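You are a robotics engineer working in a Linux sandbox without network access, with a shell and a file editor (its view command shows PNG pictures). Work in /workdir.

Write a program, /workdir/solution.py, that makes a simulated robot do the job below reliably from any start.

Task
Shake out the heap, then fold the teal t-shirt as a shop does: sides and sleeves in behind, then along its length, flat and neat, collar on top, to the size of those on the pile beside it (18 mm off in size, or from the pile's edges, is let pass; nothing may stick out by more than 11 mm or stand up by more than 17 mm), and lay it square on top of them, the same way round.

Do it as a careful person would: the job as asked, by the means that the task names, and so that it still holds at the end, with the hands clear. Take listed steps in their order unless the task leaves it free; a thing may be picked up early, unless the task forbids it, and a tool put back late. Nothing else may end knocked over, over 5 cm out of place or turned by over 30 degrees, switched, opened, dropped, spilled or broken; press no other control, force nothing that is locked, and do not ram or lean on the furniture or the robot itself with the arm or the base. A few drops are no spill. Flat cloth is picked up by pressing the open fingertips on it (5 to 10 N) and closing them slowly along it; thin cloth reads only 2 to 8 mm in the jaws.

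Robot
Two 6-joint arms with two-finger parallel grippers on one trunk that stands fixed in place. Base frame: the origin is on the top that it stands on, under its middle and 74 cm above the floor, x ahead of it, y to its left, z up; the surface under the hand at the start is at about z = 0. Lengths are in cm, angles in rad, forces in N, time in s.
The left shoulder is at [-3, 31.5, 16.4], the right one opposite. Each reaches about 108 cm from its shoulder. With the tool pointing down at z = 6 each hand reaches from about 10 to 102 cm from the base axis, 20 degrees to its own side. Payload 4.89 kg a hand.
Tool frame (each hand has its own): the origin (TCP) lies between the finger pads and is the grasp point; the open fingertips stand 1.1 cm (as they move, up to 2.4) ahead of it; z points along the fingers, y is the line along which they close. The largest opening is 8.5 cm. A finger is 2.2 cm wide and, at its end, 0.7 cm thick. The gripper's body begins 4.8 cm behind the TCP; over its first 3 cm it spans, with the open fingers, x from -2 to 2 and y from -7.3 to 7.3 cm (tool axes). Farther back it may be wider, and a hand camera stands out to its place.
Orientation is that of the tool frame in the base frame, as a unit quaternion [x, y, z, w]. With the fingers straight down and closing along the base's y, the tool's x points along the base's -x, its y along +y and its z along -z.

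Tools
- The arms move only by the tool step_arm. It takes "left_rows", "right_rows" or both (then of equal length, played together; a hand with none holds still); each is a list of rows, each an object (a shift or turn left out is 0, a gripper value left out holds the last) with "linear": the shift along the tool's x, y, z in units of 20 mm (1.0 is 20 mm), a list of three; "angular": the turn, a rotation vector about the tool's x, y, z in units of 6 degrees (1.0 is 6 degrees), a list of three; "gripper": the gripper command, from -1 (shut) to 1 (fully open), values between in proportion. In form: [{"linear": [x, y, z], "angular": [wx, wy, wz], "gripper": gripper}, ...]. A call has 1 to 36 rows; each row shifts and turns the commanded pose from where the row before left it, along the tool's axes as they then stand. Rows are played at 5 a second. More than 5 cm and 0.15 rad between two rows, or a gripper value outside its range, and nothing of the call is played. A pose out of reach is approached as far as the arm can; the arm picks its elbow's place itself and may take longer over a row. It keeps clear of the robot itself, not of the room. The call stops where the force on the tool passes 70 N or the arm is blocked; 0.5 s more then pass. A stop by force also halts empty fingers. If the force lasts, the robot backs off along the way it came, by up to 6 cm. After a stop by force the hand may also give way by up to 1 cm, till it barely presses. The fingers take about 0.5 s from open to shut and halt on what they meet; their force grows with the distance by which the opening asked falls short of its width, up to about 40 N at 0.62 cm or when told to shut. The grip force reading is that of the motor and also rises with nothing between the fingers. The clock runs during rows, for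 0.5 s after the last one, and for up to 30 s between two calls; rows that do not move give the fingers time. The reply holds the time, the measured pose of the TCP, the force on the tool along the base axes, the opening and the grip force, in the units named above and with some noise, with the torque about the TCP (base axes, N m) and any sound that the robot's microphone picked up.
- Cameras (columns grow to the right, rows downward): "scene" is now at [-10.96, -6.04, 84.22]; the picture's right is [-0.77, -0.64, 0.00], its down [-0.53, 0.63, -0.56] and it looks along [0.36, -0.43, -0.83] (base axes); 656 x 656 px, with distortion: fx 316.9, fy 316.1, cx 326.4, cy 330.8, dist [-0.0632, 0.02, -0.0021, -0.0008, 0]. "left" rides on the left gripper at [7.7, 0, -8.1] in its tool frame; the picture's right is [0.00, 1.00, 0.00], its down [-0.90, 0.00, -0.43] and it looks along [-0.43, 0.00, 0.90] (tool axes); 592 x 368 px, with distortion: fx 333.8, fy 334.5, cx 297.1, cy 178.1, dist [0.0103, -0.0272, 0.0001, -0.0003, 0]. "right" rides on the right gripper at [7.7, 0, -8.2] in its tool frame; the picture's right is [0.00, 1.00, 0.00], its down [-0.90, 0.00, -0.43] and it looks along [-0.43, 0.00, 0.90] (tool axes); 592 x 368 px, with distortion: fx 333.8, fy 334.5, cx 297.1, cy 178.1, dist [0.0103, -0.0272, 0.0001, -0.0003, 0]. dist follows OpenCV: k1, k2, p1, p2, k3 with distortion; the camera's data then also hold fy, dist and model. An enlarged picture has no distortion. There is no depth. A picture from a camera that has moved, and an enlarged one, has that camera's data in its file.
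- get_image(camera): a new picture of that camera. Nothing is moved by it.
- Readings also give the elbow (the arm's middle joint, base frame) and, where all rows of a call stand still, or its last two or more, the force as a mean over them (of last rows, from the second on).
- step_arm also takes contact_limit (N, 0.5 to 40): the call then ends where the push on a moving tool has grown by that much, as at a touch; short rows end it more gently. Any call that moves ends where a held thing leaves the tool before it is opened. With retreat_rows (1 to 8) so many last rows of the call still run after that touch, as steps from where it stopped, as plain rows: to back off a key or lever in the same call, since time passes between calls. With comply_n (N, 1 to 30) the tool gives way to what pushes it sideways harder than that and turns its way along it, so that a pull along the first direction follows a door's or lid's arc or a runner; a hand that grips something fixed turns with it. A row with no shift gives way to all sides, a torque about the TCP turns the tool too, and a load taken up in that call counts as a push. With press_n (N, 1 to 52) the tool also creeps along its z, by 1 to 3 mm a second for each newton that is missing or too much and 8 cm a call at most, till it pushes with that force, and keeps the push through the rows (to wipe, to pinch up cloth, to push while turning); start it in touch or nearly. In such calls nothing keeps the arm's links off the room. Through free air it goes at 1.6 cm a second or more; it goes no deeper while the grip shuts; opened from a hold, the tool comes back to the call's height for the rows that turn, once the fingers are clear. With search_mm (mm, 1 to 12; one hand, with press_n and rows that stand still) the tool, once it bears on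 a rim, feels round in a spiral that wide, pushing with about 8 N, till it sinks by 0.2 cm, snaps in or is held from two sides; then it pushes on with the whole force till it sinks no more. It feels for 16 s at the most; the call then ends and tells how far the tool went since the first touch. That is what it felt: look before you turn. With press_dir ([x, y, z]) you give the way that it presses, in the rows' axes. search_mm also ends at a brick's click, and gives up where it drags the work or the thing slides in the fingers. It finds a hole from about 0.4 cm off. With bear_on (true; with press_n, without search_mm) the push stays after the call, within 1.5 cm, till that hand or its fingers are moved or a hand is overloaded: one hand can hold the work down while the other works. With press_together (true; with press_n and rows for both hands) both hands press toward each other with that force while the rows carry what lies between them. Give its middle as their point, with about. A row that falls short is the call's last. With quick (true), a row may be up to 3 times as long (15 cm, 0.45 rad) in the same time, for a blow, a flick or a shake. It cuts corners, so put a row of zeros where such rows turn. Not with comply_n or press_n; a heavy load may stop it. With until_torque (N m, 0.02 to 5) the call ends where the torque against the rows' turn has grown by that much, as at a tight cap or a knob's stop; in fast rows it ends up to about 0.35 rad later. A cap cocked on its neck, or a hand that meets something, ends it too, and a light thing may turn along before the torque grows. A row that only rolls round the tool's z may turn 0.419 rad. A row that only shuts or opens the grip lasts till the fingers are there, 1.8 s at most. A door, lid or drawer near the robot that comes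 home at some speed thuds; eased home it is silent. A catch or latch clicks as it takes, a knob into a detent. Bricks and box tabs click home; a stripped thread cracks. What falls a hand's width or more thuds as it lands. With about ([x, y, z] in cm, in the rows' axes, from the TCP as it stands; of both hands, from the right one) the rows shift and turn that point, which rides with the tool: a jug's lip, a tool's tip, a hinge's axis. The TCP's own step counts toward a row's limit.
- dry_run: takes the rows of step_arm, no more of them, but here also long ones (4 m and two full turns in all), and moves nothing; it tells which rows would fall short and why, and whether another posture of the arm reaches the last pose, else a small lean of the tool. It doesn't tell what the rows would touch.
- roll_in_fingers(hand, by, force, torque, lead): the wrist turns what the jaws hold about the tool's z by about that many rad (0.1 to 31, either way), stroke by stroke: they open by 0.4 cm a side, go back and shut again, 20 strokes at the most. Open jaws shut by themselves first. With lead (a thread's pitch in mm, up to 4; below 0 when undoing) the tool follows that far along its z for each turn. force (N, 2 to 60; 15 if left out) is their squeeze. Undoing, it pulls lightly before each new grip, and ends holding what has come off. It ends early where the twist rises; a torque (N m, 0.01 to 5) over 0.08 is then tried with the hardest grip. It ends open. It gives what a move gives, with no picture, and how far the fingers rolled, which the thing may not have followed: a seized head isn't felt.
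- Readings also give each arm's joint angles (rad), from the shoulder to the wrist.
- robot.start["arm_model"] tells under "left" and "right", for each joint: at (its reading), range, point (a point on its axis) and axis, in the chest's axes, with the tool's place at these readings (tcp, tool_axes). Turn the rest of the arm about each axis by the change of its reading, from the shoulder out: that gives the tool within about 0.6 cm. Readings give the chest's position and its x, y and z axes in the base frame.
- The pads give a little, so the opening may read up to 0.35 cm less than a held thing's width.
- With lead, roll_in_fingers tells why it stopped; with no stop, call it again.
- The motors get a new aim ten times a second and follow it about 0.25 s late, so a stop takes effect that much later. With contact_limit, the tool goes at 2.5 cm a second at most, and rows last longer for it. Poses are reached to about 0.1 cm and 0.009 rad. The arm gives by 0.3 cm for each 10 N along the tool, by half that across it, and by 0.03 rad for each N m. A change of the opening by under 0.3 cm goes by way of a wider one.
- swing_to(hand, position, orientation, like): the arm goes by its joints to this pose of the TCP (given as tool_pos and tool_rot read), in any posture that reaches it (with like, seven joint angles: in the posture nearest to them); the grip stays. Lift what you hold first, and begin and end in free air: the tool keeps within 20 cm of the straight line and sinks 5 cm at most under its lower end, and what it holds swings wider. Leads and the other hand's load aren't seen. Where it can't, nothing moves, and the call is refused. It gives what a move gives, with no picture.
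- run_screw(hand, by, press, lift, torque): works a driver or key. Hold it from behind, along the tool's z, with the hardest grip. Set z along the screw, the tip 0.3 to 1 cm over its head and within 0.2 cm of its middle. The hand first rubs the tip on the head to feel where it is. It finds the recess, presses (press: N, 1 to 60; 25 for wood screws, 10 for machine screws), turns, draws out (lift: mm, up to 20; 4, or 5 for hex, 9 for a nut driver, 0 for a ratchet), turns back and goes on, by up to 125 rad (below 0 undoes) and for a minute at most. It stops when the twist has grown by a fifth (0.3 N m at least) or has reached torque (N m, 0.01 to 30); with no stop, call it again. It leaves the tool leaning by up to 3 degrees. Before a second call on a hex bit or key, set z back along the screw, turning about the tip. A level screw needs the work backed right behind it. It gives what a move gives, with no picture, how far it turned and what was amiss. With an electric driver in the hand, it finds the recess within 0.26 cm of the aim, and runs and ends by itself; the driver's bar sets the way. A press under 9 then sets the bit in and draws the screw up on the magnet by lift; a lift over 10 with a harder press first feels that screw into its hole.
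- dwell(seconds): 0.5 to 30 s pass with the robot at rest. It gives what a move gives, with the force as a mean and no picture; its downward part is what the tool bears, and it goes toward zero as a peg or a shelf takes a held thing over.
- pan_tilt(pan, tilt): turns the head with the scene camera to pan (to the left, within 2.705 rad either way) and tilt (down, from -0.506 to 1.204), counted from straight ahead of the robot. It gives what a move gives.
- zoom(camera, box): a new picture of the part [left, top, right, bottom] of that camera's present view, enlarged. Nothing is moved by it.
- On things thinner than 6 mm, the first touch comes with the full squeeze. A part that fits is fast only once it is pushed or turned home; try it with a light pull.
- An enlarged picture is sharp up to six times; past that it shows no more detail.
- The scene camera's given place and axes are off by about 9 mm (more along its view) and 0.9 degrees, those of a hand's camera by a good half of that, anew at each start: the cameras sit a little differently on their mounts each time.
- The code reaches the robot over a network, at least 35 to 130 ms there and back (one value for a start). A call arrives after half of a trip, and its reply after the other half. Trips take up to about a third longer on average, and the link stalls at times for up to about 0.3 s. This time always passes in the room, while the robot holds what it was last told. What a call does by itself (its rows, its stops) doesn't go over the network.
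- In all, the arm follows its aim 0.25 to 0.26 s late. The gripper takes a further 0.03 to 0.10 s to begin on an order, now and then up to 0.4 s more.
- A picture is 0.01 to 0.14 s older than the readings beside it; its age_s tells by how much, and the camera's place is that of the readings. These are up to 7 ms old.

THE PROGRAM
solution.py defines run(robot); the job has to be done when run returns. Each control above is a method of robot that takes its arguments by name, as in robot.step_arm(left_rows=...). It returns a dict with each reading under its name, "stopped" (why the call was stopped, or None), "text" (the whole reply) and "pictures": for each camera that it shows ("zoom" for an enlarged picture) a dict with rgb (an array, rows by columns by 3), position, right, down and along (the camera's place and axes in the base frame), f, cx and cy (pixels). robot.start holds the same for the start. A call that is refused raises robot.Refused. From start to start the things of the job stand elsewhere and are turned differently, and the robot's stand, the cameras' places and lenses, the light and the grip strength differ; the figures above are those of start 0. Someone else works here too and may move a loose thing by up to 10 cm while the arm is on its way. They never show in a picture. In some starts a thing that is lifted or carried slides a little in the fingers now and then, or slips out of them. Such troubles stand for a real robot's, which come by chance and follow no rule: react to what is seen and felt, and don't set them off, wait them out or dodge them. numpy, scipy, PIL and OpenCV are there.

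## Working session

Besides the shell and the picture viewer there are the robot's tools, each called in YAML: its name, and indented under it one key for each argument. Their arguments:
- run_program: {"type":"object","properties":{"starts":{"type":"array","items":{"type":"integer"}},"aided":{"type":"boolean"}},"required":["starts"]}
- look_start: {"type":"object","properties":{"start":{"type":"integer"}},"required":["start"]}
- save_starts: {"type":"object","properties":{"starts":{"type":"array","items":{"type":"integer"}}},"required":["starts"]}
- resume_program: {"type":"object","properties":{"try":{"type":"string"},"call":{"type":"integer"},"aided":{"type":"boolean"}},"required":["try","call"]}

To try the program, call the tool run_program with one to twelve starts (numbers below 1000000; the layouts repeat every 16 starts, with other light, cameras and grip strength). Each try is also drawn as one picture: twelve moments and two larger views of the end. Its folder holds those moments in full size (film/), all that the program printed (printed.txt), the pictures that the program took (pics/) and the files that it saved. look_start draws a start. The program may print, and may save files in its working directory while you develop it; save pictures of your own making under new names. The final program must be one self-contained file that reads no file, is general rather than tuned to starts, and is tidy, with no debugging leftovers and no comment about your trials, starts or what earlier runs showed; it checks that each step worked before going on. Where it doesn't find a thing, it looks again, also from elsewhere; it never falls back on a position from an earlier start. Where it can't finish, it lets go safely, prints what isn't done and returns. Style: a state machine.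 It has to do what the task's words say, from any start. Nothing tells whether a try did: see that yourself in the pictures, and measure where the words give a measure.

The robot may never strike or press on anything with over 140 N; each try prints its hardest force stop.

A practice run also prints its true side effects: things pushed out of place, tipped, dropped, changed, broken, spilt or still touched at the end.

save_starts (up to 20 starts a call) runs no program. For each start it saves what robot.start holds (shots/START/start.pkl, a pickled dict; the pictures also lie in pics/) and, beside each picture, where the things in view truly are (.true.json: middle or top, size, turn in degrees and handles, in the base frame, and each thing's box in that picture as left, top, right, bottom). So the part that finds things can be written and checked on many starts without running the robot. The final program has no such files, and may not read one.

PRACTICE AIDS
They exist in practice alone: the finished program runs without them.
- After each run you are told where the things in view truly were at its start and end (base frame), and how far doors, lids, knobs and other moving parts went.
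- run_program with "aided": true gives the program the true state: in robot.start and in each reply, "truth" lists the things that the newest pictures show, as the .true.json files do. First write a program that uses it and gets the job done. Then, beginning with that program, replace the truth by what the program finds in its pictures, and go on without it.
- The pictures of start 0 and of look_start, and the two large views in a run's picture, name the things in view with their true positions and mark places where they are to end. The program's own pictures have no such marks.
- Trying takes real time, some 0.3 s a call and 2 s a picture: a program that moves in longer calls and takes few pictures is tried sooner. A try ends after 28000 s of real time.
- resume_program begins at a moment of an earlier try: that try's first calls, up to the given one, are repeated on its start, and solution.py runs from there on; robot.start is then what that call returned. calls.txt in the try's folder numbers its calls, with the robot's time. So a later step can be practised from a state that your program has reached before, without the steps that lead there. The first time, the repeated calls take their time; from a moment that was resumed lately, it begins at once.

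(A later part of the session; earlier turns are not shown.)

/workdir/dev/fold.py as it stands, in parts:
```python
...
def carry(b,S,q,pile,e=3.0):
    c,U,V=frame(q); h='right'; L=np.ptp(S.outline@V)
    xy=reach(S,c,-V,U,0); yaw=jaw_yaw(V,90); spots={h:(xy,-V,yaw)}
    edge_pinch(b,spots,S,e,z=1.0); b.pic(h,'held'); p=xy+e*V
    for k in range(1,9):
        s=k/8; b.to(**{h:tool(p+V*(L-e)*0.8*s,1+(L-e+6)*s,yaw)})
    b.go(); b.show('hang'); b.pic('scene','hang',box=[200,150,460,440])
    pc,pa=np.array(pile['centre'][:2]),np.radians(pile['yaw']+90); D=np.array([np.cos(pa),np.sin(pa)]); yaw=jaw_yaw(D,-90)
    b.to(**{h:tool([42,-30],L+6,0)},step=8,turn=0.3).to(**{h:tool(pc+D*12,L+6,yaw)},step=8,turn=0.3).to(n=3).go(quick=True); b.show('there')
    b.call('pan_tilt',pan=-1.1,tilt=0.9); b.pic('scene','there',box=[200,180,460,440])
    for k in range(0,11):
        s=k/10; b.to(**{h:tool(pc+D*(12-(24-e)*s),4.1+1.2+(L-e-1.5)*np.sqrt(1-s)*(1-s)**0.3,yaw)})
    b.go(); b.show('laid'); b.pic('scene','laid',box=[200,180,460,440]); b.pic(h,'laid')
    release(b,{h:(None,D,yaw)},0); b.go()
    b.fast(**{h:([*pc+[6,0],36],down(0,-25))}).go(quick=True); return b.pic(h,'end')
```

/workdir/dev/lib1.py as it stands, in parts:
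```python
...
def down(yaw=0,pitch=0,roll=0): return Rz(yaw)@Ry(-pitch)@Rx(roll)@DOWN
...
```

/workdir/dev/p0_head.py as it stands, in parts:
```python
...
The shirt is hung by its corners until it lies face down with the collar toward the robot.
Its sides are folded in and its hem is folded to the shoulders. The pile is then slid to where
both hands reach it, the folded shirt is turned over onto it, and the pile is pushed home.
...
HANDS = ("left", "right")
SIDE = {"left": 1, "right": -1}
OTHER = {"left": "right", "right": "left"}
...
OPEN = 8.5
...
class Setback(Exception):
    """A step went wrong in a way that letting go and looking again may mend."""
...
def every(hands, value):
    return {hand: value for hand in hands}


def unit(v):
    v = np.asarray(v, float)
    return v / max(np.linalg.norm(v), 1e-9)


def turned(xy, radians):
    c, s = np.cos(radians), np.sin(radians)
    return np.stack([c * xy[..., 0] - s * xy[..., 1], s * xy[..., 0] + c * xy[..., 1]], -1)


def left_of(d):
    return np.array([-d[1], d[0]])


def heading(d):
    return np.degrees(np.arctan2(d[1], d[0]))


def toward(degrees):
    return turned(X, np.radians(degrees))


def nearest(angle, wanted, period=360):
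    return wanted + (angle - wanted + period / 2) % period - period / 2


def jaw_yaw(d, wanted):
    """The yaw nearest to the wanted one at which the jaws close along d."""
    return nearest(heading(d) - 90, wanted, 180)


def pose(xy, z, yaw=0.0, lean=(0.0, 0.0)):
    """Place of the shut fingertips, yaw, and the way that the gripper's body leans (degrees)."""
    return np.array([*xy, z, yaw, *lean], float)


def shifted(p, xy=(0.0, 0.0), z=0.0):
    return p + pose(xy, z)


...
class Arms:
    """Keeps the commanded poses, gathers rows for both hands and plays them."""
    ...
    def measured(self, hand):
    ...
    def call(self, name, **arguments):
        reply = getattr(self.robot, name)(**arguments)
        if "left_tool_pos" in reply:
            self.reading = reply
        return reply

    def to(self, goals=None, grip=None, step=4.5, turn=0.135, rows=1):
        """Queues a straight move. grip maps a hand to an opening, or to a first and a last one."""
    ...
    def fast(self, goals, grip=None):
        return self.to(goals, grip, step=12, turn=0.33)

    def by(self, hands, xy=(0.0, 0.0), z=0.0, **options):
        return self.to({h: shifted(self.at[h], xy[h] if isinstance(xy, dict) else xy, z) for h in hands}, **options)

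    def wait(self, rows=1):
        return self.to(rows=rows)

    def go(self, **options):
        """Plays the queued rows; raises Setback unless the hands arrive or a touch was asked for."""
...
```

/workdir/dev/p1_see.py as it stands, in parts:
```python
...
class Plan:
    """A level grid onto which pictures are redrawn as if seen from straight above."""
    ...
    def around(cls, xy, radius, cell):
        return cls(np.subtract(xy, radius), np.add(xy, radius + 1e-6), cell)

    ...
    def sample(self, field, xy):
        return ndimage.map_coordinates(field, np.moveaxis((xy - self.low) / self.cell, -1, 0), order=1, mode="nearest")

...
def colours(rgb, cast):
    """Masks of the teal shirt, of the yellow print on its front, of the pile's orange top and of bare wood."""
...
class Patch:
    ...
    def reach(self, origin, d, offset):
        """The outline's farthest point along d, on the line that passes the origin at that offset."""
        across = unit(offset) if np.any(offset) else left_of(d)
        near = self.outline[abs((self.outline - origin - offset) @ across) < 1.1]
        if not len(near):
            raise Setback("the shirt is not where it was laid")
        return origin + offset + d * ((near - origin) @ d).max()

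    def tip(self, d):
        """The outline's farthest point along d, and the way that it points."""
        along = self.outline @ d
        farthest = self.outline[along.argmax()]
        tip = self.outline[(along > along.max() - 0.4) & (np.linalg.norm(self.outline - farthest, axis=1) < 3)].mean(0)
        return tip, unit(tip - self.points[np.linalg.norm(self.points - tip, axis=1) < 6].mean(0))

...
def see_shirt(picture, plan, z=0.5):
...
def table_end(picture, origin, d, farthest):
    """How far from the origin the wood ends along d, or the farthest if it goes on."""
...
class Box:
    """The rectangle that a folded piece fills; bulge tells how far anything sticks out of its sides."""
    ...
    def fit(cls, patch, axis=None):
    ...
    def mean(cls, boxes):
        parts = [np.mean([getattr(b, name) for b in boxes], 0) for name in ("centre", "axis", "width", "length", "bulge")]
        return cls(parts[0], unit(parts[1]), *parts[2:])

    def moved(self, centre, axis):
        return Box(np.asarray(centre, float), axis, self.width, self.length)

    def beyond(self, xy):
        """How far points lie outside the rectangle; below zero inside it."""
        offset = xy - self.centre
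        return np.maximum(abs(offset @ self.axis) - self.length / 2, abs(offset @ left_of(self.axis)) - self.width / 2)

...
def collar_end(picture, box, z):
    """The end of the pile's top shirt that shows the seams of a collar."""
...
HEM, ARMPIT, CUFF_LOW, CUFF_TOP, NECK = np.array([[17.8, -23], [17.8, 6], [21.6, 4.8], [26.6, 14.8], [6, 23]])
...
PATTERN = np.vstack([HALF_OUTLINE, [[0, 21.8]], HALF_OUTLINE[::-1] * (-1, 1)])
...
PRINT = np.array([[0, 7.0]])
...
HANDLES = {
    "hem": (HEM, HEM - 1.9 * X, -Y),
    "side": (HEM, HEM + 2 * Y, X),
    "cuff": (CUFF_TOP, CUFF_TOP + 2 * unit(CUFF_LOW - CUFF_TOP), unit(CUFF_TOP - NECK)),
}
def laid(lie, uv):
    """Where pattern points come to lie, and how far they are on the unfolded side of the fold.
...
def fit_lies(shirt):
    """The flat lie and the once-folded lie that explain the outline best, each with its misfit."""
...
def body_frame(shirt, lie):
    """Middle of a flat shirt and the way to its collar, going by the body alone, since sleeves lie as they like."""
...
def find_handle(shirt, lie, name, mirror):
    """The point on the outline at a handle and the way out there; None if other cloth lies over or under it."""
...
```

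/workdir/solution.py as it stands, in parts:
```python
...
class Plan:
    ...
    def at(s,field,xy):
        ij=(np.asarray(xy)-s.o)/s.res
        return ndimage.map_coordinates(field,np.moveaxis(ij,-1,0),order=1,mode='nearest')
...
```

```bash
cd /workdir; cat > dev/p2_skill.py <<'E'


# -------------------------------------------------------------------- skills

Grip = namedtuple("Grip", "xy out yaw bite")
PARK = {h: pose((46, SIDE[h] * 20), 42) for h in HANDS}
ASIDE = {h: pose((50, SIDE[h] * 30), 30) for h in HANDS}
WRIST = 25.0
WRIST_OFFSET = 13.3
GAP = 1.0


class Worker(Arms):
    """The moves that the job is made of, with what they need to know of the room."""

    def __init__(self, robot):
        super().__init__(robot)
        self.base = {h: np.array(robot.start["arm_model"][h]["point"][0][:2]) for h in HANDS}
        self.wall = 60.0
        self.holding = set()

    def bearing(self, hand, xy):
        """The yaw at which the last joint is in the middle of its range."""
        away = xy - self.base[hand]
        return heading(away) + SIDE[hand] * np.degrees(np.arcsin(min(1, WRIST_OFFSET / np.linalg.norm(away))))

    def leaning(self, hand, xy, z, yaw, radius=26, least=0):
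        """A pose tipped about the jaws' line far enough to keep the wrist off its own base, but not into the wall."""
        away = xy - self.base[hand]
        d = toward(yaw) * (1 if least or toward(yaw) @ away >= 0 else -1)
        tilt = next((t for t in range(least, 40) if np.linalg.norm(away + WRIST * np.sin(np.radians(t)) * d) >= radius), 40)
        if d[0] > 0.01:
            tilt = min(tilt, np.degrees(np.arcsin(np.clip((self.wall - 6.5 - xy[0]) / (33 * d[0]), 0, 1))))
        return pose(xy, z, yaw, d * tilt)

    def can_pinch(self, hand, grip):
        radius = np.linalg.norm(grip.xy - self.base[hand])
        others = min(np.linalg.norm(grip.xy - self.base[OTHER[hand]]) - 19, np.linalg.norm(grip.xy - (1, 0)) - 10)
        tilt = np.linalg.norm(self.leaning(hand, grip.xy, 0, grip.yaw)[4:])
        return radius < 86 and others > 0 and tilt < 26 and grip.xy[0] < self.wall - 6

    def grip_for(self, hand, xy, out, bite=2.6, later=0.0):
        """A grip across the edge, with the yaw that leaves the wrist and its camera most room, also for a later turn."""
        def cost(yaw):
            camera = xy - 10 * toward(yaw)
            cramped = (camera[0] > self.wall - 3 or np.linalg.norm(camera - (1, 0)) < 9
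                       or min(np.linalg.norm(camera - base) for base in self.base.values()) < 21)
            now = abs(self.bearing(hand, xy) - yaw)
            then = abs(self.bearing(hand, (36, SIDE[hand] * 16)) - yaw - later)
            return max(now, then) + 80 * cramped + 200 * (now > 168)

        return Grip(xy, out, min(jaw_yaw(out, 0) + np.array([-180, 0, 180]), key=cost), bite)

    def park(self, places=PARK):
        low = [h for h in places if self.at[h][2] < 14]
        if low:
            self.fast({h: shifted(self.at[h], z=18 - self.at[h][2]) for h in low})
        self.fast(places, every(places, OPEN)).go()

    def picture_from_above(self, hand, xy, yaw, tilt):
        d = toward(yaw)
        place = self.leaning(hand, xy + 2 * d, 30, yaw, 33, tilt)
        self.fast({hand: place}, {hand: OPEN}).go()
        return self.picture(hand)

    def aim(self, hand, shirt, xy, z):
        """The shift that brings the known outline near xy onto what the hand's camera sees."""
        plan = Plan.around(xy, 13, 0.15)
        seen = see_shirt(self.picture(hand), plan, z)
        known = shirt.edge[np.linalg.norm(shirt.edge - xy, axis=1) < 7.5]
        if seen is None or len(known) < 10:
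            raise Setback("the shirt is not under the hand")
        shifts = Plan.around((0, 0), 4, 0.2).xy.reshape(-1, 2)
        misfit = np.minimum(abs(plan.sample(seen.outside, known[::2] + shifts[:, None])), 1.2).mean(1)
        best = (misfit + 0.01 * np.linalg.norm(shifts, axis=1)).argmin()
        note("aim", hand, shifts[best], misfit[best])
        if misfit[best] > 0.7:
            raise Setback("the shirt has moved")
        return shifts[best]

    def pinch(self, grips, shirt, level=0.0, thickness=0.4, hover=14):
        """One finger presses on the cloth a bite from its edge, the other sweeps the edge up to it."""
        hands = list(grips)
        self.fast({h: self.leaning(h, np.minimum(g.xy, (self.wall - 9, 99)), level + hover, g.yaw)
                   for h, g in grips.items()}, every(hands, OPEN)).go()
        edges = {h: g.xy + self.aim(h, shirt, g.xy, level + thickness) for h, g in grips.items()}
        widths = {h: g.bite + GAP for h, g in grips.items()}
        self.to({h: self.leaning(h, edges[h] + (GAP - widths[h] / 2) * g.out, level + 3.5, g.yaw)
                 for h, g in grips.items()}, widths)
        self.by(hands, z=min(thickness, 1.0) - 3.6, step=2).go()
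        self.by(hands, rows=2)
        self.by(hands, {h: (0.3 - widths[h]) / 2 * g.out for h, g in grips.items()}, grip=every(hands, 0), rows=2)
        self.holding.update(hands)
        self.by(hands).go(press_n=7)
        weak = [h for h in hands if self.reading[h + "_grip_force"] < 15]
        if weak:
            self.by(hands, z=0.2, grip={h: self.reading[h + "_opening"] + 0.35 for h in weak})
            self.by(hands, z=0.2, grip=every(weak, 0), rows=2).go()
        self.check_hold()
        return edges

    def check_hold(self):
        for hand in self.holding:
            if self.reading[hand + "_opening"] < 0.1:
                raise Setback("the %s hand holds nothing" % hand)

    def release(self, ahead, comb=3.5):
        """Opens, then strokes the pinched edge flat with the inner finger before lifting off."""
        hands = list(ahead)
        self.go()
        self.check_hold()
        self.holding.difference_update(hands)
        self.by(hands, {h: 1.5 * ahead[h] for h in hands}, grip=every(hands, (0.6, 3.0)), rows=3).wait()
        ends = {h: self.at[h][:2] + comb * ahead[h] for h in hands}
        strokes = {h: np.clip(ends[h], (7.3, -99), (self.wall - 4, 99)) - self.at[h][:2] for h in hands}
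        self.by(hands, strokes, rows=2).by(hands, z=8).go()

    def shake(self, hands, amplitude):
        for _ in range(2):
            self.by(hands, z=-amplitude, step=15).wait().by(hands, z=amplitude, step=15).wait()
        self.wait().go()
        self.check_hold()

    def arc(self, ends, heights, rows):
        """Queues the path on which pinched cloth turns over a fold without dragging what lies flat."""
        starts = {h: self.at[h].copy() for h in ends}
        for s in np.linspace(0, 1, rows + 1)[1:]:
            goals = {}
            for hand, start in starts.items():
                way = ends[hand] - start[:2]
                rise = 0.39 * np.linalg.norm(way) * abs(np.sin(np.pi * s)) ** 1.2
                goals[hand] = pose(start[:2] + way * (0.7 * s + 0.15 * (1 - np.cos(np.pi * s))),
                                   start[2] + (heights[hand] - start[2]) * s + rise, start[3])
            self.to(goals, step=15)

    def pair(self):
        """Middle of the two hands, the turn of their line from the y axis, and their distance."""
        left, right = (self.at[h][:2] for h in HANDS)
        return (left + right) / 2, nearest(heading(left - right) - 90, 0), np.linalg.norm(left - right)

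    def both(self, middle, z, turn=0.0, width=None, lean=(0, 0), yaws=None, step=10.0):
        """Queues a move of both hands as a pair; their yaws go along with their line unless given."""
        middle0, turn0, width0 = self.pair()
        starts = {h: self.at[h].copy() for h in HANDS}
        width = width or width0
        parts = max(1, int(np.ceil(abs(turn - turn0) / 18)))
        for s in np.linspace(0, 1, parts + 1)[1:]:
            half = toward(90 + turn0 + (turn - turn0) * s) * (width0 + (width - width0) * s) / 2
            goals = {}
            for hand, start in starts.items():
                end = pose((0, 0), z, yaws[hand] if yaws else start[3] + turn - turn0, lean)
                goal = start + (end - start) * s
                goal[:2] = middle0 + (middle - middle0) * s + SIDE[hand] * half
                bearing = self.bearing(hand, goal[:2])
                goal[3] = np.clip(goal[3], bearing - 165, bearing + 165)
                goals[hand] = goal
            self.to(goals, step=step, turn=0.33)
        return self

    def drag(self, hand, pile, path, top, d):
        """Slides the pile along a path of (centre, heading), pressing on it toward d of its middle; tells its height."""
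        def over(centre, angle, z):
            yaw = heading(d) + angle - heading(pile.axis)
            return self.leaning(hand, centre + 6 * toward(yaw), z, yaw, 33, 15)

        self.fast({hand: over(pile.centre, heading(pile.axis), top + 3)}, {hand: OPEN - 0.5}).go()
        self.by([hand], z=-5.5, step=1).go(contact_limit=5)
        z = self.at[hand][2]
        if z < top - 2.2:
            raise Setback("the pile is not under the hand")
        self.by([hand], rows=4)
        for centre, angle in path:
            self.to({hand: over(centre, angle, z - 0.2)}, step=2.6)
        self.go(press_n=25)
        self.by([hand], z=7, grip={hand: OPEN}).go()

    def push(self, hand, start, end, angles):
        """Pushes with both open fingertips low over the table, so that only the pile's lowest shirt is touched."""
        def tips(xy, yaw, height):
            place = self.leaning(hand, xy, 0, yaw, 31, 24)
            tilt = np.radians(np.linalg.norm(place[4:]))
            return shifted(place, (1.1 * np.cos(tilt) - 1.3 * np.sin(tilt)) * toward(yaw),
                           height + 1.1 * np.sin(tilt) - 1.3 * np.cos(tilt))

        back = 2.5 * toward(angles[0])
        self.fast({hand: tips(start + back, angles[0], 16)}, {hand: OPEN - 0.5}).to({hand: tips(start + back, angles[0], 0.7)})
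        self.to({hand: tips(start, angles[0], 0.7)}, step=1.3)
        parts = max(1, int(np.linalg.norm(end - start) / 3.6))
        for s in np.linspace(0, 1, parts + 1)[1:]:
            self.to({hand: tips(start + (end - start) * s, angles[0] + (angles[1] - angles[0]) * s, 0.7)}, step=2.4)
        self.by([hand]).go()
        self.by([hand], 2 * toward(angles[1]), grip={hand: OPEN}).by([hand], z=14).go()

    def let_go(self, level):
        """Lowers whatever the hands still hold onto the table, opens them and lifts them clear."""
        self.rows = []
        self.at = {h: self.measured(h) for h in HANDS}
        loaded = [h for h in self.holding if self.reading[h + "_opening"] >= 0.1 and self.at[h][2] > level + 8]
        self.holding.clear()
        if loaded:
            self.to({h: pose(np.clip(self.at[h][:2], (30, -20), (self.wall - 14, 24)), level + 5, self.at[h][3])
                     for h in loaded}, step=8, turn=0.3).go()
        self.to(grip=every(HANDS, 4.0), rows=3).by(HANDS, z=6).go()
        self.park()
E
cat > dev/p3_job.py <<'E'


# ------------------------------------------------------------- state machine

TABLE = Plan((2, -48), (70, 48), 0.25)
ROOM = Plan((-25, -100), (70, 100), 0.5)
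OVERVIEW = (130, 150, 530, 480)
HANG_VIEW = (130, 20, 530, 420)
PILE_HEIGHT = 4.1
PAIRS = ((("hem", 1), ("hem", -1)), (("cuff", 1), ("cuff", -1)), (("side", 1), ("cuff", 1)), (("side", -1), ("cuff", -1)))
MOST_VISITS = {"shake_out": 14, "spread": 20, "fold_first_side": 5, "stack": 6, "recover": 14, "survey": 4,
               "return_pile": 6, "pick_up": 16, "inspect": 40}


class Job:
    """Each state is a method that does one step, checks it and returns the next state."""

    def __init__(self, robot):
        self.worker = Worker(robot)
        self.random = np.random.default_rng(1)
        self.visits = Counter()
        self.resume = self.survey
        self.home = self.pile = self.pile_hand = self.side_wall = None
        self.pile_moved = self.stacked = False
        self.holder, self.by_corner, self.hanging = None, False, None
        self.shirt = self.centre = self.axis = self.shoulders = None
        self.rehangs = 0

    def run(self):
        state = self.survey
        while state:
            name = state.__name__
            self.visits[name] += 1
            if self.visits[name] > MOST_VISITS.get(name, 12):
                state = self.give_up
            print("%.0f s: %s" % (self.worker.reading["time_s"], state.__name__))
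            try:
                state = state()
            except (Setback, self.worker.robot.Refused) as setback:
                print("  setback:", setback)
                state = self.recover

    # ---- looking

    def overview(self, z=0.5):
        shirt = see_shirt(self.worker.picture("scene", OVERVIEW), TABLE, z)
        if shirt is None:
            raise Setback("the shirt is not in front of the robot")
        return shirt

    def side_view(self, hand):
        self.worker.fast({hand: pose((38, SIDE[hand] * 26), 42, 90 * SIDE[hand], (0, -18 * SIDE[hand]))}).go()
        return self.worker.picture(hand)

    def views(self):
        """Pictures of the whole table, taken one at a time for as long as more are asked for."""
        yield self.worker.picture("scene")
        for hand in reversed(HANDS):
            yield self.side_view(hand)
        for pan in (-0.9, 0.9):
            self.worker.call("pan_tilt", pan=pan, tilt=1.0)
            picture = self.worker.picture("scene")
            self.worker.call("pan_tilt", pan=0.0, tilt=1.1)
            yield picture

    def find(self, what, see, z):
        for picture in self.views():
            patch = see(picture, ROOM, z)
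            if patch:
                return patch.centre
        raise Setback("the %s is nowhere to be seen" % what)

    def inward(self, hand, xy):
        """The way to lean over a place: ahead, or also inward where it lies close inside the arm's base."""
        away = xy - self.worker.base[hand]
        return -45 * SIDE[hand] if away[1] * SIDE[hand] < -12 and away[0] < 14 else 0

    def close_look(self, what, see, hand, xy, z):
        for _ in range(3):
            place = np.clip(xy, (-4, -82), (self.worker.wall - 16, 82))
            picture = self.worker.picture_from_above(hand, place, self.inward(hand, place), 20)
            patch = see(picture, Plan.around(xy, 30, 0.15), z)
            if patch is None:
                xy = self.find(what, see, z)
            elif np.linalg.norm(patch.centre - xy) > 7:
                xy = patch.centre
            else:
                return picture, patch
        raise Setback("no clear view of the " + what)

    def look_at_pile(self, xy):
        z = PILE_HEIGHT - 1
        picture, patch = self.close_look("pile", see_pile, self.pile_hand, xy, z)
        self.pile = Box.fit(patch, self.pile and self.pile.axis)
        if self.home is None:
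            self.pile.axis = collar_end(picture, self.pile, PILE_HEIGHT)
        print("  pile:", self.pile)

    def measure(self, see, xy, z):
        """A rectangle as the mean of two opposite views, in which the camera's own errors cancel."""
        pictures = [self.worker.picture_from_above(self.pile_hand, xy, yaw, 11) for yaw in (-90, 90)]
        patches = [see(picture, Plan.around(xy, 22, 0.12), z) for picture in pictures]
        if None in patches:
            raise Setback("the pile is not where it was put")
        return Box.mean([Box.fit(patch, self.pile.axis) for patch in patches]), patches

    # ---- where the pile goes

    def lane(self):
        """The y along which the pile slides to and from its home, clear of the arm's base."""
        base = self.worker.base[self.pile_hand][1]
        offset = self.home.centre[1] - base
        return base + np.sign(offset) * max(abs(offset), self.pile.width / 2 + 9.3)

    def lane_end(self):
        return min(38.0, self.worker.wall - 27)

    def free_span(self):
        """The stretch of y in front of the robot that the pile leaves free."""
        span = [-34.0, 34.0]
        if self.pile_moved:
            side = SIDE[self.pile_hand]
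            span[side > 0] = side * min(34.0, (side * self.pile.corners()[:, 1]).min())
        return span

    def pile_in_the_way(self):
        return (SIDE[self.pile_hand] * self.pile.corners()[:, 1]).min() < 25

    def slide_pile(self, goal):
        hand, pile, lane = self.pile_hand, self.pile, self.lane()
        path = []
        if pile.centre[0] < self.lane_end() - 6:
            path = [(np.array([pile.centre[0] + 6, lane]), 0.7 * heading(pile.axis)),
                    (np.array([self.lane_end() - 2, lane]), 0.0)]
        self.pile_moved = True
        self.worker.drag(hand, pile, path + [(goal, 0.0)], PILE_HEIGHT - 1.4, toward(self.inward(hand, self.home.centre)))
        self.pile = pile.moved(goal, X)

    # ---- states: getting ready

    def survey(self):
        worker = self.worker
        worker.call("pan_tilt", pan=0.0, tilt=1.1)
        worker.park()
        worker.wall = 45 + np.mean([table_end(worker.picture(h), np.array([45, SIDE[h] * 20]), X, 35) for h in HANDS])
        xy = self.find("pile", see_pile, PILE_HEIGHT)
        self.pile_hand = "left" if xy[1] > 0 else "right"
        side = SIDE[self.pile_hand]
        self.side_wall = 40 + table_end(self.side_view(self.pile_hand), np.array([38, side * 40]), side * Y, 60)
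        print("  table ends at x %.1f and y %.1f" % (worker.wall, side * self.side_wall))
        self.look_at_pile(xy)
        self.home = self.pile
        self.resume = self.inspect
        return self.clear_table if self.pile_in_the_way() else self.pick_up

    def clear_table(self):
        """Slides the pile out of the space that the folding needs."""
        side = SIDE[self.pile_hand]
        if self.pile_moved:
            self.look_at_pile(self.pile.centre)
        y = side * min(max(side * self.lane(), 42), self.side_wall - self.pile.width / 2 - 3)
        self.slide_pile(np.array([self.lane_end() + 5, y]))
        self.look_at_pile(self.pile.centre - side * 5 * Y)
        return self.pick_up if not self.visits["pick_up"] else self.inspect

    # ---- states: from a heap to a flat shirt

    def take_one(self, shirt, spots, bite, **options):
        """Pinches the first of the spots that a hand can get at, the free or nearer hand first."""
        worker = self.worker
        for xy, out in spots:
            for hand in sorted(set(HANDS) - worker.holding, key=lambda h: -SIDE[h] * xy[1]):
                away = xy - worker.base[hand]
                across = left_of(unit(away))
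                grip = worker.grip_for(hand, xy, out if np.linalg.norm(away) > 26 else across * np.sign(across @ out), bite)
                off_pile = self.pile.beyond(xy)
                if worker.can_pinch(hand, grip) and not -1.5 < off_pile < bite + 1:
                    worker.pinch({hand: grip}, shirt, PILE_HEIGHT * (off_pile < 0), **options)
                    return hand
        raise Setback("no corner of the shirt is in reach")

    def pick_up(self):
        """Takes the heap by the sharpest corner that sticks out of it."""
        worker = self.worker
        worker.park()
        xy = self.find("shirt", see_shirt, 4.0)
        hand = "left" if xy[1] > 0 else "right"
        worker.park({OTHER[hand]: ASIDE[OTHER[hand]], hand: PARK[hand]})
        _, shirt = self.close_look("shirt", see_shirt, hand, xy, 2.0)
        doubt = 0.04 * (self.visits["pick_up"] - 1)
        corners = sorted(shirt.corners(), key=lambda c: c[2] + doubt * self.random.normal())
        self.holder = self.take_one(shirt, [c[:2] for c in corners], 4.0, thickness=2.0, hover=20)
        self.by_corner = False
        return self.shake_out

    def shake_out(self):
        """Shakes the shirt in one hand and draws it out along the table, so that its lowest corner lies farthest."""
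        worker, hand = self.worker, self.holder
        side, lean = SIDE[hand], (0, 55 * SIDE[hand])
        ends = np.clip(np.add(self.free_span(), (8, -8)), -24, 24)
        start, end = ends[::side]
        worker.by([hand], z=9).fast({hand: pose((38, worker.at[hand][1]), 26), OTHER[hand]: ASIDE[OTHER[hand]]})
        worker.fast({hand: pose((38, ends.mean() - 6 * side), 72, 0, lean)})
        worker.shake([hand], 14)
        worker.fast({hand: pose((35, start), 61, 0, lean)}).to({hand: pose((36, end), 2.5)}, step=9, turn=0.3).go()
        worker.check_hold()
        if self.pile_in_the_way():
            worker.release({hand: side * Y}, 2)
            worker.park()
            return self.clear_table
        return self.take_far_corner

    def take_far_corner(self):
        """The free hand takes the far corner. Two true corners are spread; else the shirt hangs by the new one."""
        worker, first = self.worker, self.holder
        shirt = self.overview()
        away = heading(-SIDE[first] * Y) + self.random.uniform(-20, 20)
        self.holder = self.take_one(shirt, [shirt.tip(toward(away + more)) for more in (0, 40, -40)], 3.0)
        if self.by_corner:
            self.hanging = ("corners", 60.0, 34.0)
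            return self.spread
        worker.release({first: SIDE[first] * Y}, 2)
        self.by_corner = True
        return self.shake_out

    def spread(self):
        """Pulls the shirt taut between the hands, shakes it and lays it down."""
        worker = self.worker
        kind, span, drop = self.hanging
        _, turn, apart = worker.pair()
        low, high = self.free_span()
        margin = min(span, 56) / 2 + 5.5
        middle = np.array([36, np.clip(0, low + margin, high - margin) if self.pile_moved else 0])
        height = min(drop + 12, 56)
        yaws = {h: 90 * round((worker.at[h][3] - turn) / 90) for h in HANDS}
        worker.by(HANDS, z=9).both(middle, height, width=min(span - 5, apart - 1), yaws=yaws).go()
        worker.both(middle, height, width=span + 5, step=0.5).go(contact_limit=2.5)
        worker.check_hold()
        width = worker.pair()[2] - 1
        worker.both(middle, height, width=width).shake(HANDS, 12)
        picture = worker.picture("scene", HANG_VIEW)
        front = colours(picture["rgb"], picture["cast"])[1].sum() > 40
        note("spread", kind, "width", width, "front", front)
        if kind == "hem" and front:
            self.lay_across(drop)
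        else:
            self.lay_ahead(middle[1], width, drop, kind == "hem")
        worker.park()
        self.hanging = None
        return self.inspect

    def lay_ahead(self, y, width, drop, by_hem):
        worker = self.worker
        far = min(57, worker.wall - 9.5) if by_hem else min(19 + drop, 55, worker.wall - 11)
        near = max(far - drop - 3, 10 + 0.3 * max(width - 32, 0))
        worker.both((near, y), drop - 0.5, lean=(28, 0), step=8).wait()
        worker.both((far, y), 1.2, lean=(-12, 0), step=6)
        if by_hem:
            worker.release(every(HANDS, X))
        else:
            worker.release({h: X if abs(nearest(worker.at[h][3], 0, 180)) > 45 else SIDE[h] * Y for h in HANDS}, 2)

    def lay_across(self, drop):
        """Lays the shirt sideways, so that the hands can change places on its hem and turn it face down."""
        worker = self.worker
        x = min(35, worker.wall - 29)
        worker.both((x, 23), drop - 0.5, -90, step=8).wait().both((x, 20 - drop + 4), 1.2, -90, step=6)
        worker.release(every(HANDS, -Y))

    def inspect(self):
        """Sees how the shirt lies, and either starts folding or chooses where to take it next."""
        self.resume = self.inspect
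        shirt = see_shirt(self.worker.picture("scene", OVERVIEW), TABLE)
        if shirt is None or shirt.shown < 0.75 or shirt.area < 550:
            return self.pick_up
        if self.pile_in_the_way():
            return self.clear_table if self.pile.beyond(shirt.points).min() > 1 else self.pick_up
        (flat_misfit, flat), (misfit, lie) = fit_lies(shirt)
        print("  misfit flat %.2f, folded once %.2f" % (flat_misfit, misfit))
        if flat_misfit < 0.45:
            misfit, lie = flat_misfit, flat
            if self.ready_to_fold(shirt, flat):
                return self.fold_first_side
        spots = []
        if misfit < 0.6:
            handles = {key: find_handle(shirt, lie, *key) for pair in PAIRS for key in pair}
            for pair in PAIRS:
                if all(handles[key] for key in pair) and self.take_pair(shirt, lie, pair, [handles[key] for key in pair]):
                    return self.spread
            spots = [handle for handle in handles.values() if handle]
            if not spots:
                normal = turned(X, lie[3])
                spots = [(shirt.reach(shirt.centre, -normal, 0 * X), -normal)]
                self.holder, self.by_corner = self.take_one(shirt, spots, 3.0), False
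                return self.shake_out
        away = 180 + self.random.uniform(-50, 50)
        spots += [shirt.tip(toward(away + more)) for more in (0, 45, -45, 90, -90)]
        self.holder, self.by_corner = self.take_one(shirt, spots, 3.0), True
        return self.shake_out

    def take_pair(self, shirt, lie, pair, spots):
        """Pinches two handles if both are in reach, the hem so that the back will face the robot where that can be told."""
        worker = self.worker
        kind = pair[0][0]
        spots = sorted(spots, key=lambda spot: -spot[0][1])
        choices = [spots]
        if kind == "hem" and laid(lie, np.vstack([PRINT, HEM, HEM * (-1, 1)]))[1].min() > 5:
            inward = -spots[0][1] - spots[1][1]
            if ((spots[0][0] - spots[1][0]) @ left_of(inward) > 0) != (shirt.front is not None):
                choices.insert(0, spots[::-1])
        for left, right in choices:
            turn = nearest(90 - heading(left[0] - right[0]), 0)
            grips = {h: worker.grip_for(h, *spot, later=turn) for h, spot in zip(HANDS, (left, right))}
            if abs(turn) < 115 and all(worker.can_pinch(h, g) and self.pile.beyond(g.xy) > 3 for h, g in grips.items()):
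                a, b = (HANDLES[name][1] * (mirror, 1) for name, mirror in pair)
                self.hanging = (kind, np.linalg.norm(a - b), abs((PATTERN - a) @ left_of(unit(b - a))).max() - 2.3)
                worker.pinch(grips, shirt)
                return True
        return False

    def ready_to_fold(self, shirt, lie):
        """Whether the shirt lies face down, collar toward the robot, with no part of it tucked in."""
        centre, axis = body_frame(shirt, lie)
        if shirt.front is not None or axis[0] > -0.95 or abs(centre[1]) > 4:
            return False
        outs = [s * left_of(axis) for s in (1, -1)]

        def extent(d, offset):
            return (shirt.reach(centre, d, offset) - centre) @ d

        sides = [extent(out, v * axis) for out in outs for v in (-20, -12, -4)]
        hem = [extent(-axis, 14 * out) for out in outs]
        shoulders = [extent(axis, 8.3 * out) for out in outs]
        sleeves = [((shirt.outline - centre) @ out).max() for out in outs]
        note("flat", centre, axis, "sides", np.array(sides), "hem", np.array(hem), "shoulders", np.array(shoulders), "sleeves", np.array(sleeves))
        slack = min(self.rehangs, 3) * 0.5
        self.rehangs += 1
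        self.shirt, self.centre, self.axis = shirt, centre, axis
        return (min(sides) > 16.2 - slack and min(hem) > 21.3 - slack and min(shoulders) > 20.3 - slack
                and np.ptp(shoulders) < 1.6 + slack and min(sleeves) > 20.5 - slack)

    # ---- states: folding

    def fold_side(self, hand, half_width):
        """Folds the side and sleeve by this hand over the line half_width from the middle."""
        worker, shirt, centre, axis = self.worker, self.shirt, self.centre, self.axis
        out = -SIDE[hand] * left_of(axis)
        offsets = shirt.outline - centre
        sleeve = max((offsets @ axis)[(offsets @ (out + 0.3 * axis)).argmax()] - 1.8, 9)
        grips = {hand: Grip(shirt.reach(centre, out, -19 * axis), out, jaw_yaw(out, 0), 2.5),
                 OTHER[hand]: Grip(shirt.reach(centre, out, sleeve * axis), out, jaw_yaw(out, 180 * SIDE[hand]), 2.5)}
        edges = worker.pinch(grips, shirt)
        lines = {hand: half_width - 0.3, OTHER[hand]: half_width + 0.1}
        ends = {h: edges[h] + out * (g.bite - 2 * ((g.xy - centre) @ out - lines[h])) for h, g in grips.items()}
        worker.arc(ends, {hand: 1.2, OTHER[hand]: 1.4 if hand == "right" else 2.2}, 10)
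        worker.release(every(HANDS, -out))
        worker.fast({h: pose(worker.at[h][:2] + (8 * (h != hand), 12 * SIDE[h]), 28, g.yaw / 2) for h, g in grips.items()})
        worker.park()
        self.shirt = self.overview(0.8)
        return out

    def fold_first_side(self):
        half = (self.pile.width + 0.2) / 2
        out = self.fold_side("right", half)
        distance, slope, bulge = self.shirt.side(self.centre, out, self.axis, (-21, 19))
        print("  first fold %.1f from the middle, slope %.3f, bulge %.1f" % (distance, slope, bulge))
        if abs(distance - half) > 1.5 or abs(slope) > 0.06 or bulge > 1.0:
            raise Setback("the first side is not folded cleanly")
        self.centre, self.axis = self.centre + out * (distance - half), unit(self.axis + slope * out)
        return self.fold_second_side

    def fold_second_side(self):
        self.fold_side("left", (self.pile.width + 0.2) / 2)
        strip = Box.fit(self.shirt, self.axis)
        print("  strip:", strip)
        if abs(strip.width - self.pile.width) > 1.5 or strip.bulge > 1.2 or strip.length < 43:
            raise Setback("the sides are not folded cleanly")
        return self.fold_length

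    def corner_spots(self, shirt, box, d, inset):
        """For each hand the point on a folded piece's end toward d that lies the inset from its side."""
        spots = {}
        for hand in HANDS:
            out = left_of(d) * np.sign(left_of(d)[1]) * SIDE[hand]
            side = (shirt.reach(box.centre, out, d * (box.length / 2 - 5.5)) - box.centre) @ out
            spots[hand] = shirt.reach(box.centre, d, out * (side - inset))
        return spots

    def fold_length(self):
        """Folds the hem up to the shoulders."""
        worker, shirt = self.worker, self.shirt
        strip = Box.fit(shirt, self.axis)
        axis, bite = strip.axis, 2.5
        hem, self.shoulders = (self.corner_spots(shirt, strip, s * axis, 2.2) for s in (-1, 1))
        edges = worker.pinch({h: Grip(hem[h], -axis, jaw_yaw(axis, -90 * SIDE[h]), bite) for h in HANDS}, shirt, thickness=0.6)
        worker.arc({h: edges[h] + self.shoulders[h] - hem[h] - (bite + 0.1) * axis for h in HANDS}, every(HANDS, 2.2), 12)
        worker.release(every(HANDS, axis))
        worker.park()
        self.folded_piece()
        self.resume = self.fetch_pile
        return self.fetch_pile

    def folded_piece(self):
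        """Looks at the shirt folded on the table; one that is not of the pile's size must be spread again."""
        resume, self.resume = self.resume, self.inspect
        self.shirt = self.overview(1.3)
        piece = Box.fit(self.shirt, self.axis)
        print("  folded shirt:", piece)
        if abs(piece.width - self.pile.width) > 1.6 or abs(piece.length - self.pile.length - 0.7) > 1.8 or piece.bulge > 1.3:
            raise Setback("the folded shirt is not neat")
        self.resume = resume
        return piece

    # ---- states: onto the pile

    def fetch_pile(self):
        """Slides the pile next to the folded shirt, where both hands reach it."""
        side = SIDE[self.pile_hand]
        beside = (side * self.shirt.outline[:, 1]).max() + 2.8 + self.pile.width / 2
        goal = np.array([self.lane_end(), side * beside])
        self.look_at_pile(self.pile.centre - side * 5 * Y * (abs(self.pile.centre[1]) > self.side_wall - 18))
        if np.linalg.norm(self.pile.centre - goal) > 2.5:
            self.slide_pile(goal)
        self.pile, _ = self.measure(see_pile, goal, PILE_HEIGHT - 1)
        print("  pile:", self.pile)
        self.worker.park()
        if np.linalg.norm(self.pile.centre - goal) > 3.5 or self.pile.axis[0] < 0.97:
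            raise Setback("the pile did not come along")
        return self.stack

    def stack(self):
        """Lifts the folded shirt by its open end and turns it over onto the pile, collar up."""
        worker, pile = self.worker, self.pile
        piece = self.folded_piece()
        axis = piece.axis
        spots = self.corner_spots(self.shirt, piece, axis, 2.4)
        grips = {h: Grip(spots[h], axis, jaw_yaw(axis, -90 * SIDE[h]),
                         3.2 + np.clip((spots[h] - self.shoulders[h]) @ axis, 0, 1.5)) for h in HANDS}
        worker.pinch(grips, self.shirt, thickness=1.0)
        self.resume = self.inspect
        middle, turn, _ = worker.pair()
        held = np.mean([g.xy - g.bite * axis for g in grips.values()], 0) - piece.centre
        drop = held @ axis + piece.length / 2
        worker.both(middle - 0.35 * drop * axis, 0.6 * drop, turn, step=4.5)
        worker.both(middle - 0.8 * drop * axis, drop + 8, turn, step=4.5)
        turn += nearest(heading(pile.axis) - heading(-axis), 0)
        goal = pile.centre + pile.axis * (held @ axis) - left_of(pile.axis) * (held @ left_of(axis))
        start = goal - pile.axis * (drop + 0.8)
        lean = np.array([25, -8 * SIDE[self.pile_hand]])
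        worker.both(start, drop + 8, turn, lean=lean, step=4.5).wait(2).go()
        worker.check_hold()
        worker.both(start, drop + PILE_HEIGHT, turn, lean=lean, step=4.5)
        for s in np.linspace(0, 1, 9)[1:]:
            worker.both(start + (goal - start) * s, PILE_HEIGHT + 2 + (drop - 2) * (1 - s ** 1.5), turn,
                        lean=lean * (1 - 0.8 * s, 1), step=8)
        worker.release(every(HANDS, pile.axis))
        worker.park()
        return self.check_stack

    def check_stack(self):
        pile = self.pile
        top, patches = self.measure(see_shirt, pile.centre, PILE_HEIGHT + 1.2)
        print("  on the pile:", top)
        off = abs(pile.beyond(top.corners())).max()
        print("  %.1f from the pile's edges" % off)
        self.worker.park()
        if off > 2.5 or top.bulge > 1.5 or all(patch.front is None for patch in patches):
            raise Setback("the shirt does not lie square on the pile")
        self.stacked, self.resume = True, self.return_pile
        self.push_pile_home()
        return self.finish

    def push_pile_home(self):
        hand, pile, worker = self.pile_hand, self.pile, self.worker
        lane = self.lane()
        if abs(lane - pile.centre[1]) > 3.5:
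            back = Y * np.sign(pile.centre[1] - lane)
            edge = pile.centre + 0.7 * X + back * pile.width / 2
            worker.push(hand, edge, edge + Y * (lane - pile.centre[1]), [heading(back)] * 2)
            self.locate_stack(np.array([pile.centre[0], lane]))
        pile = self.pile
        goal = np.array([self.home.centre[0] + 1.0, lane])
        if pile.centre[0] - goal[0] > 2:
            angles = [heading(pile.axis), np.clip(heading(self.home.axis), -8, 8) / 2]
            ends = [centre + (pile.length / 2 + 1.6) * toward(angle) for centre, angle in zip((pile.centre, goal), angles)]
            worker.push(hand, *ends, angles)
            self.locate_stack(goal)

    def locate_stack(self, xy):
        _, patch = self.close_look("pile", see_shirt, self.pile_hand, xy, PILE_HEIGHT + 1.2)
        top = Box.fit(patch, self.pile.axis)
        print("  stack:", top)
        self.pile = self.pile.moved(top.centre, top.axis)

    def return_pile(self):
        self.locate_stack(self.pile.centre)
        self.push_pile_home()
        return self.finish

    def finish(self):
        if np.linalg.norm(self.pile.centre - self.home.centre) > 4:
            raise Setback("the pile is not back in its place")
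        self.worker.by([self.pile_hand], 10 * X, 6).go()
        print("Done: the folded shirt lies on the pile, and the pile is in its place.")

    # ---- states: when things go wrong

    def recover(self):
        self.worker.let_go(PILE_HEIGHT * self.pile_moved)
        return self.resume

    def give_up(self):
        try:
            self.worker.let_go(PILE_HEIGHT * self.pile_moved)
        except (Setback, self.worker.robot.Refused) as setback:
            print("  setback:", setback)
        print("Not done: " + ("the pile is not back in its place." if self.stacked else "the shirt is not folded and on the pile."))


def run(robot):
    Job(robot).run()
E
cat > dev/dbg.py <<'E'


# ---- development aids
import time, pickle, sys, builtins
np.set_printoptions(precision=2, suppress=True, linewidth=200)
_D=dict(log=None,n=0,t0=time.time(),calls=0)
def log(*a):
    if _D['log'] is None: _D['log']=open('log.txt','w')
    builtins.print(*a,file=_D['log'],flush=True)
def print(*a): builtins.print(*a); log('>>',*a)
def note(*a): log('  -',*[('%.2f'%x if isinstance(x,(float,np.floating)) else x) for x in a])
_call=Arms.call
def _logged(s,name,**k):
    o=_call(s,name,**k); _D['calls']+=1
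    fr=sys._getframe(1); names=[]
    while fr and len(names)<2:
        if fr.f_code.co_name not in('go','picture','<lambda>','<dictcomp>','<listcomp>','snap','_pic'): names.append(fr.f_code.co_name)
        fr=fr.f_back
    tag='<'.join(names); f=lambda v:' '.join('%.1f'%x for x in v); r=s.reading; _D['tag']=names[0]; _D['truth']=o.get('truth')
    if name not in('get_image','zoom'):
        log('#%d'%_D['calls'],tag,'t',r['time_s'],'r%.0f'%(time.time()-_D['t0']),*[f"| {f(s.measured(h)[:3])} F {f(r[h+'_force'])} o{r[h+'_opening']} g{r[h+'_grip_force']:.0f}" for h in HANDS if name!='step_arm' or h+'_rows' in k])
        for l in o['text'].split('\n'):
            if not l.startswith(('left_','right_','chest','head','time','left joints allow','right joints allow')) and l.strip(): log('    !',l[:220])
    return o
Arms.call=_logged
_picture=Arms.picture
def _pic(s,camera,box=None):
    p=_picture(s,camera,box); _D['n']+=1; nm='%03d_%s_%s'%(_D['n'],_D.pop('name',_D['tag']).replace('picture_from_',''),camera[0])
    cv2.imwrite(nm+'.jpg',p['rgb'][...,::-1]); pickle.dump({**p,'truth':_D['truth'],'call':_D['calls'],'read':{a:v for a,v in s.reading.items() if a not in('pictures','arm_model')}},open(nm+'.pkl','wb'))
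    log('   pic',nm,'#%d'%_D['calls']); return p
Arms.picture=_pic
def snap(arms,name,camera,box=None):
    _D['name']=name; return arms.picture(camera,box)
_jrun=Job.run
def _run(s):
    _D['job']=s; return _jrun(s)
Job.run=_run
E
cat > dev/build.sh <<'E'
#!/bin/bash
cd /workdir; cat dev/p0_head.py dev/p1_see.py dev/p2_skill.py dev/p3_job.py dev/dbg.py "$@" > solution.py; python3 -m py_compile solution.py && wc -l solution.py
E
chmod +x dev/build.sh; dev/build.sh; cat dev/topview.py | head -20
```

```text
1261 solution.py
exec(open('/workdir/dev/lib0.py').read())
def ortho(p,x0,x1,y0,y1,res=0.25,z=0):
    xs=np.arange(x1,x0,-res); ys=np.arange(y1,y0,-res)
    X,Y=np.meshgrid(xs,ys,indexing='ij'); P=np.stack([X,Y,np.full_like(X,z)],-1)
    uv=project(p,P).astype(np.float32); d=(P-p['position']); ok=(d@p['along'])>0.45*np.linalg.norm(d,axis=-1)
    uv[~ok]=-1
    return cv2.remap(p['rgb'],uv[...,0],uv[...,1],cv2.INTER_LINEAR)
```

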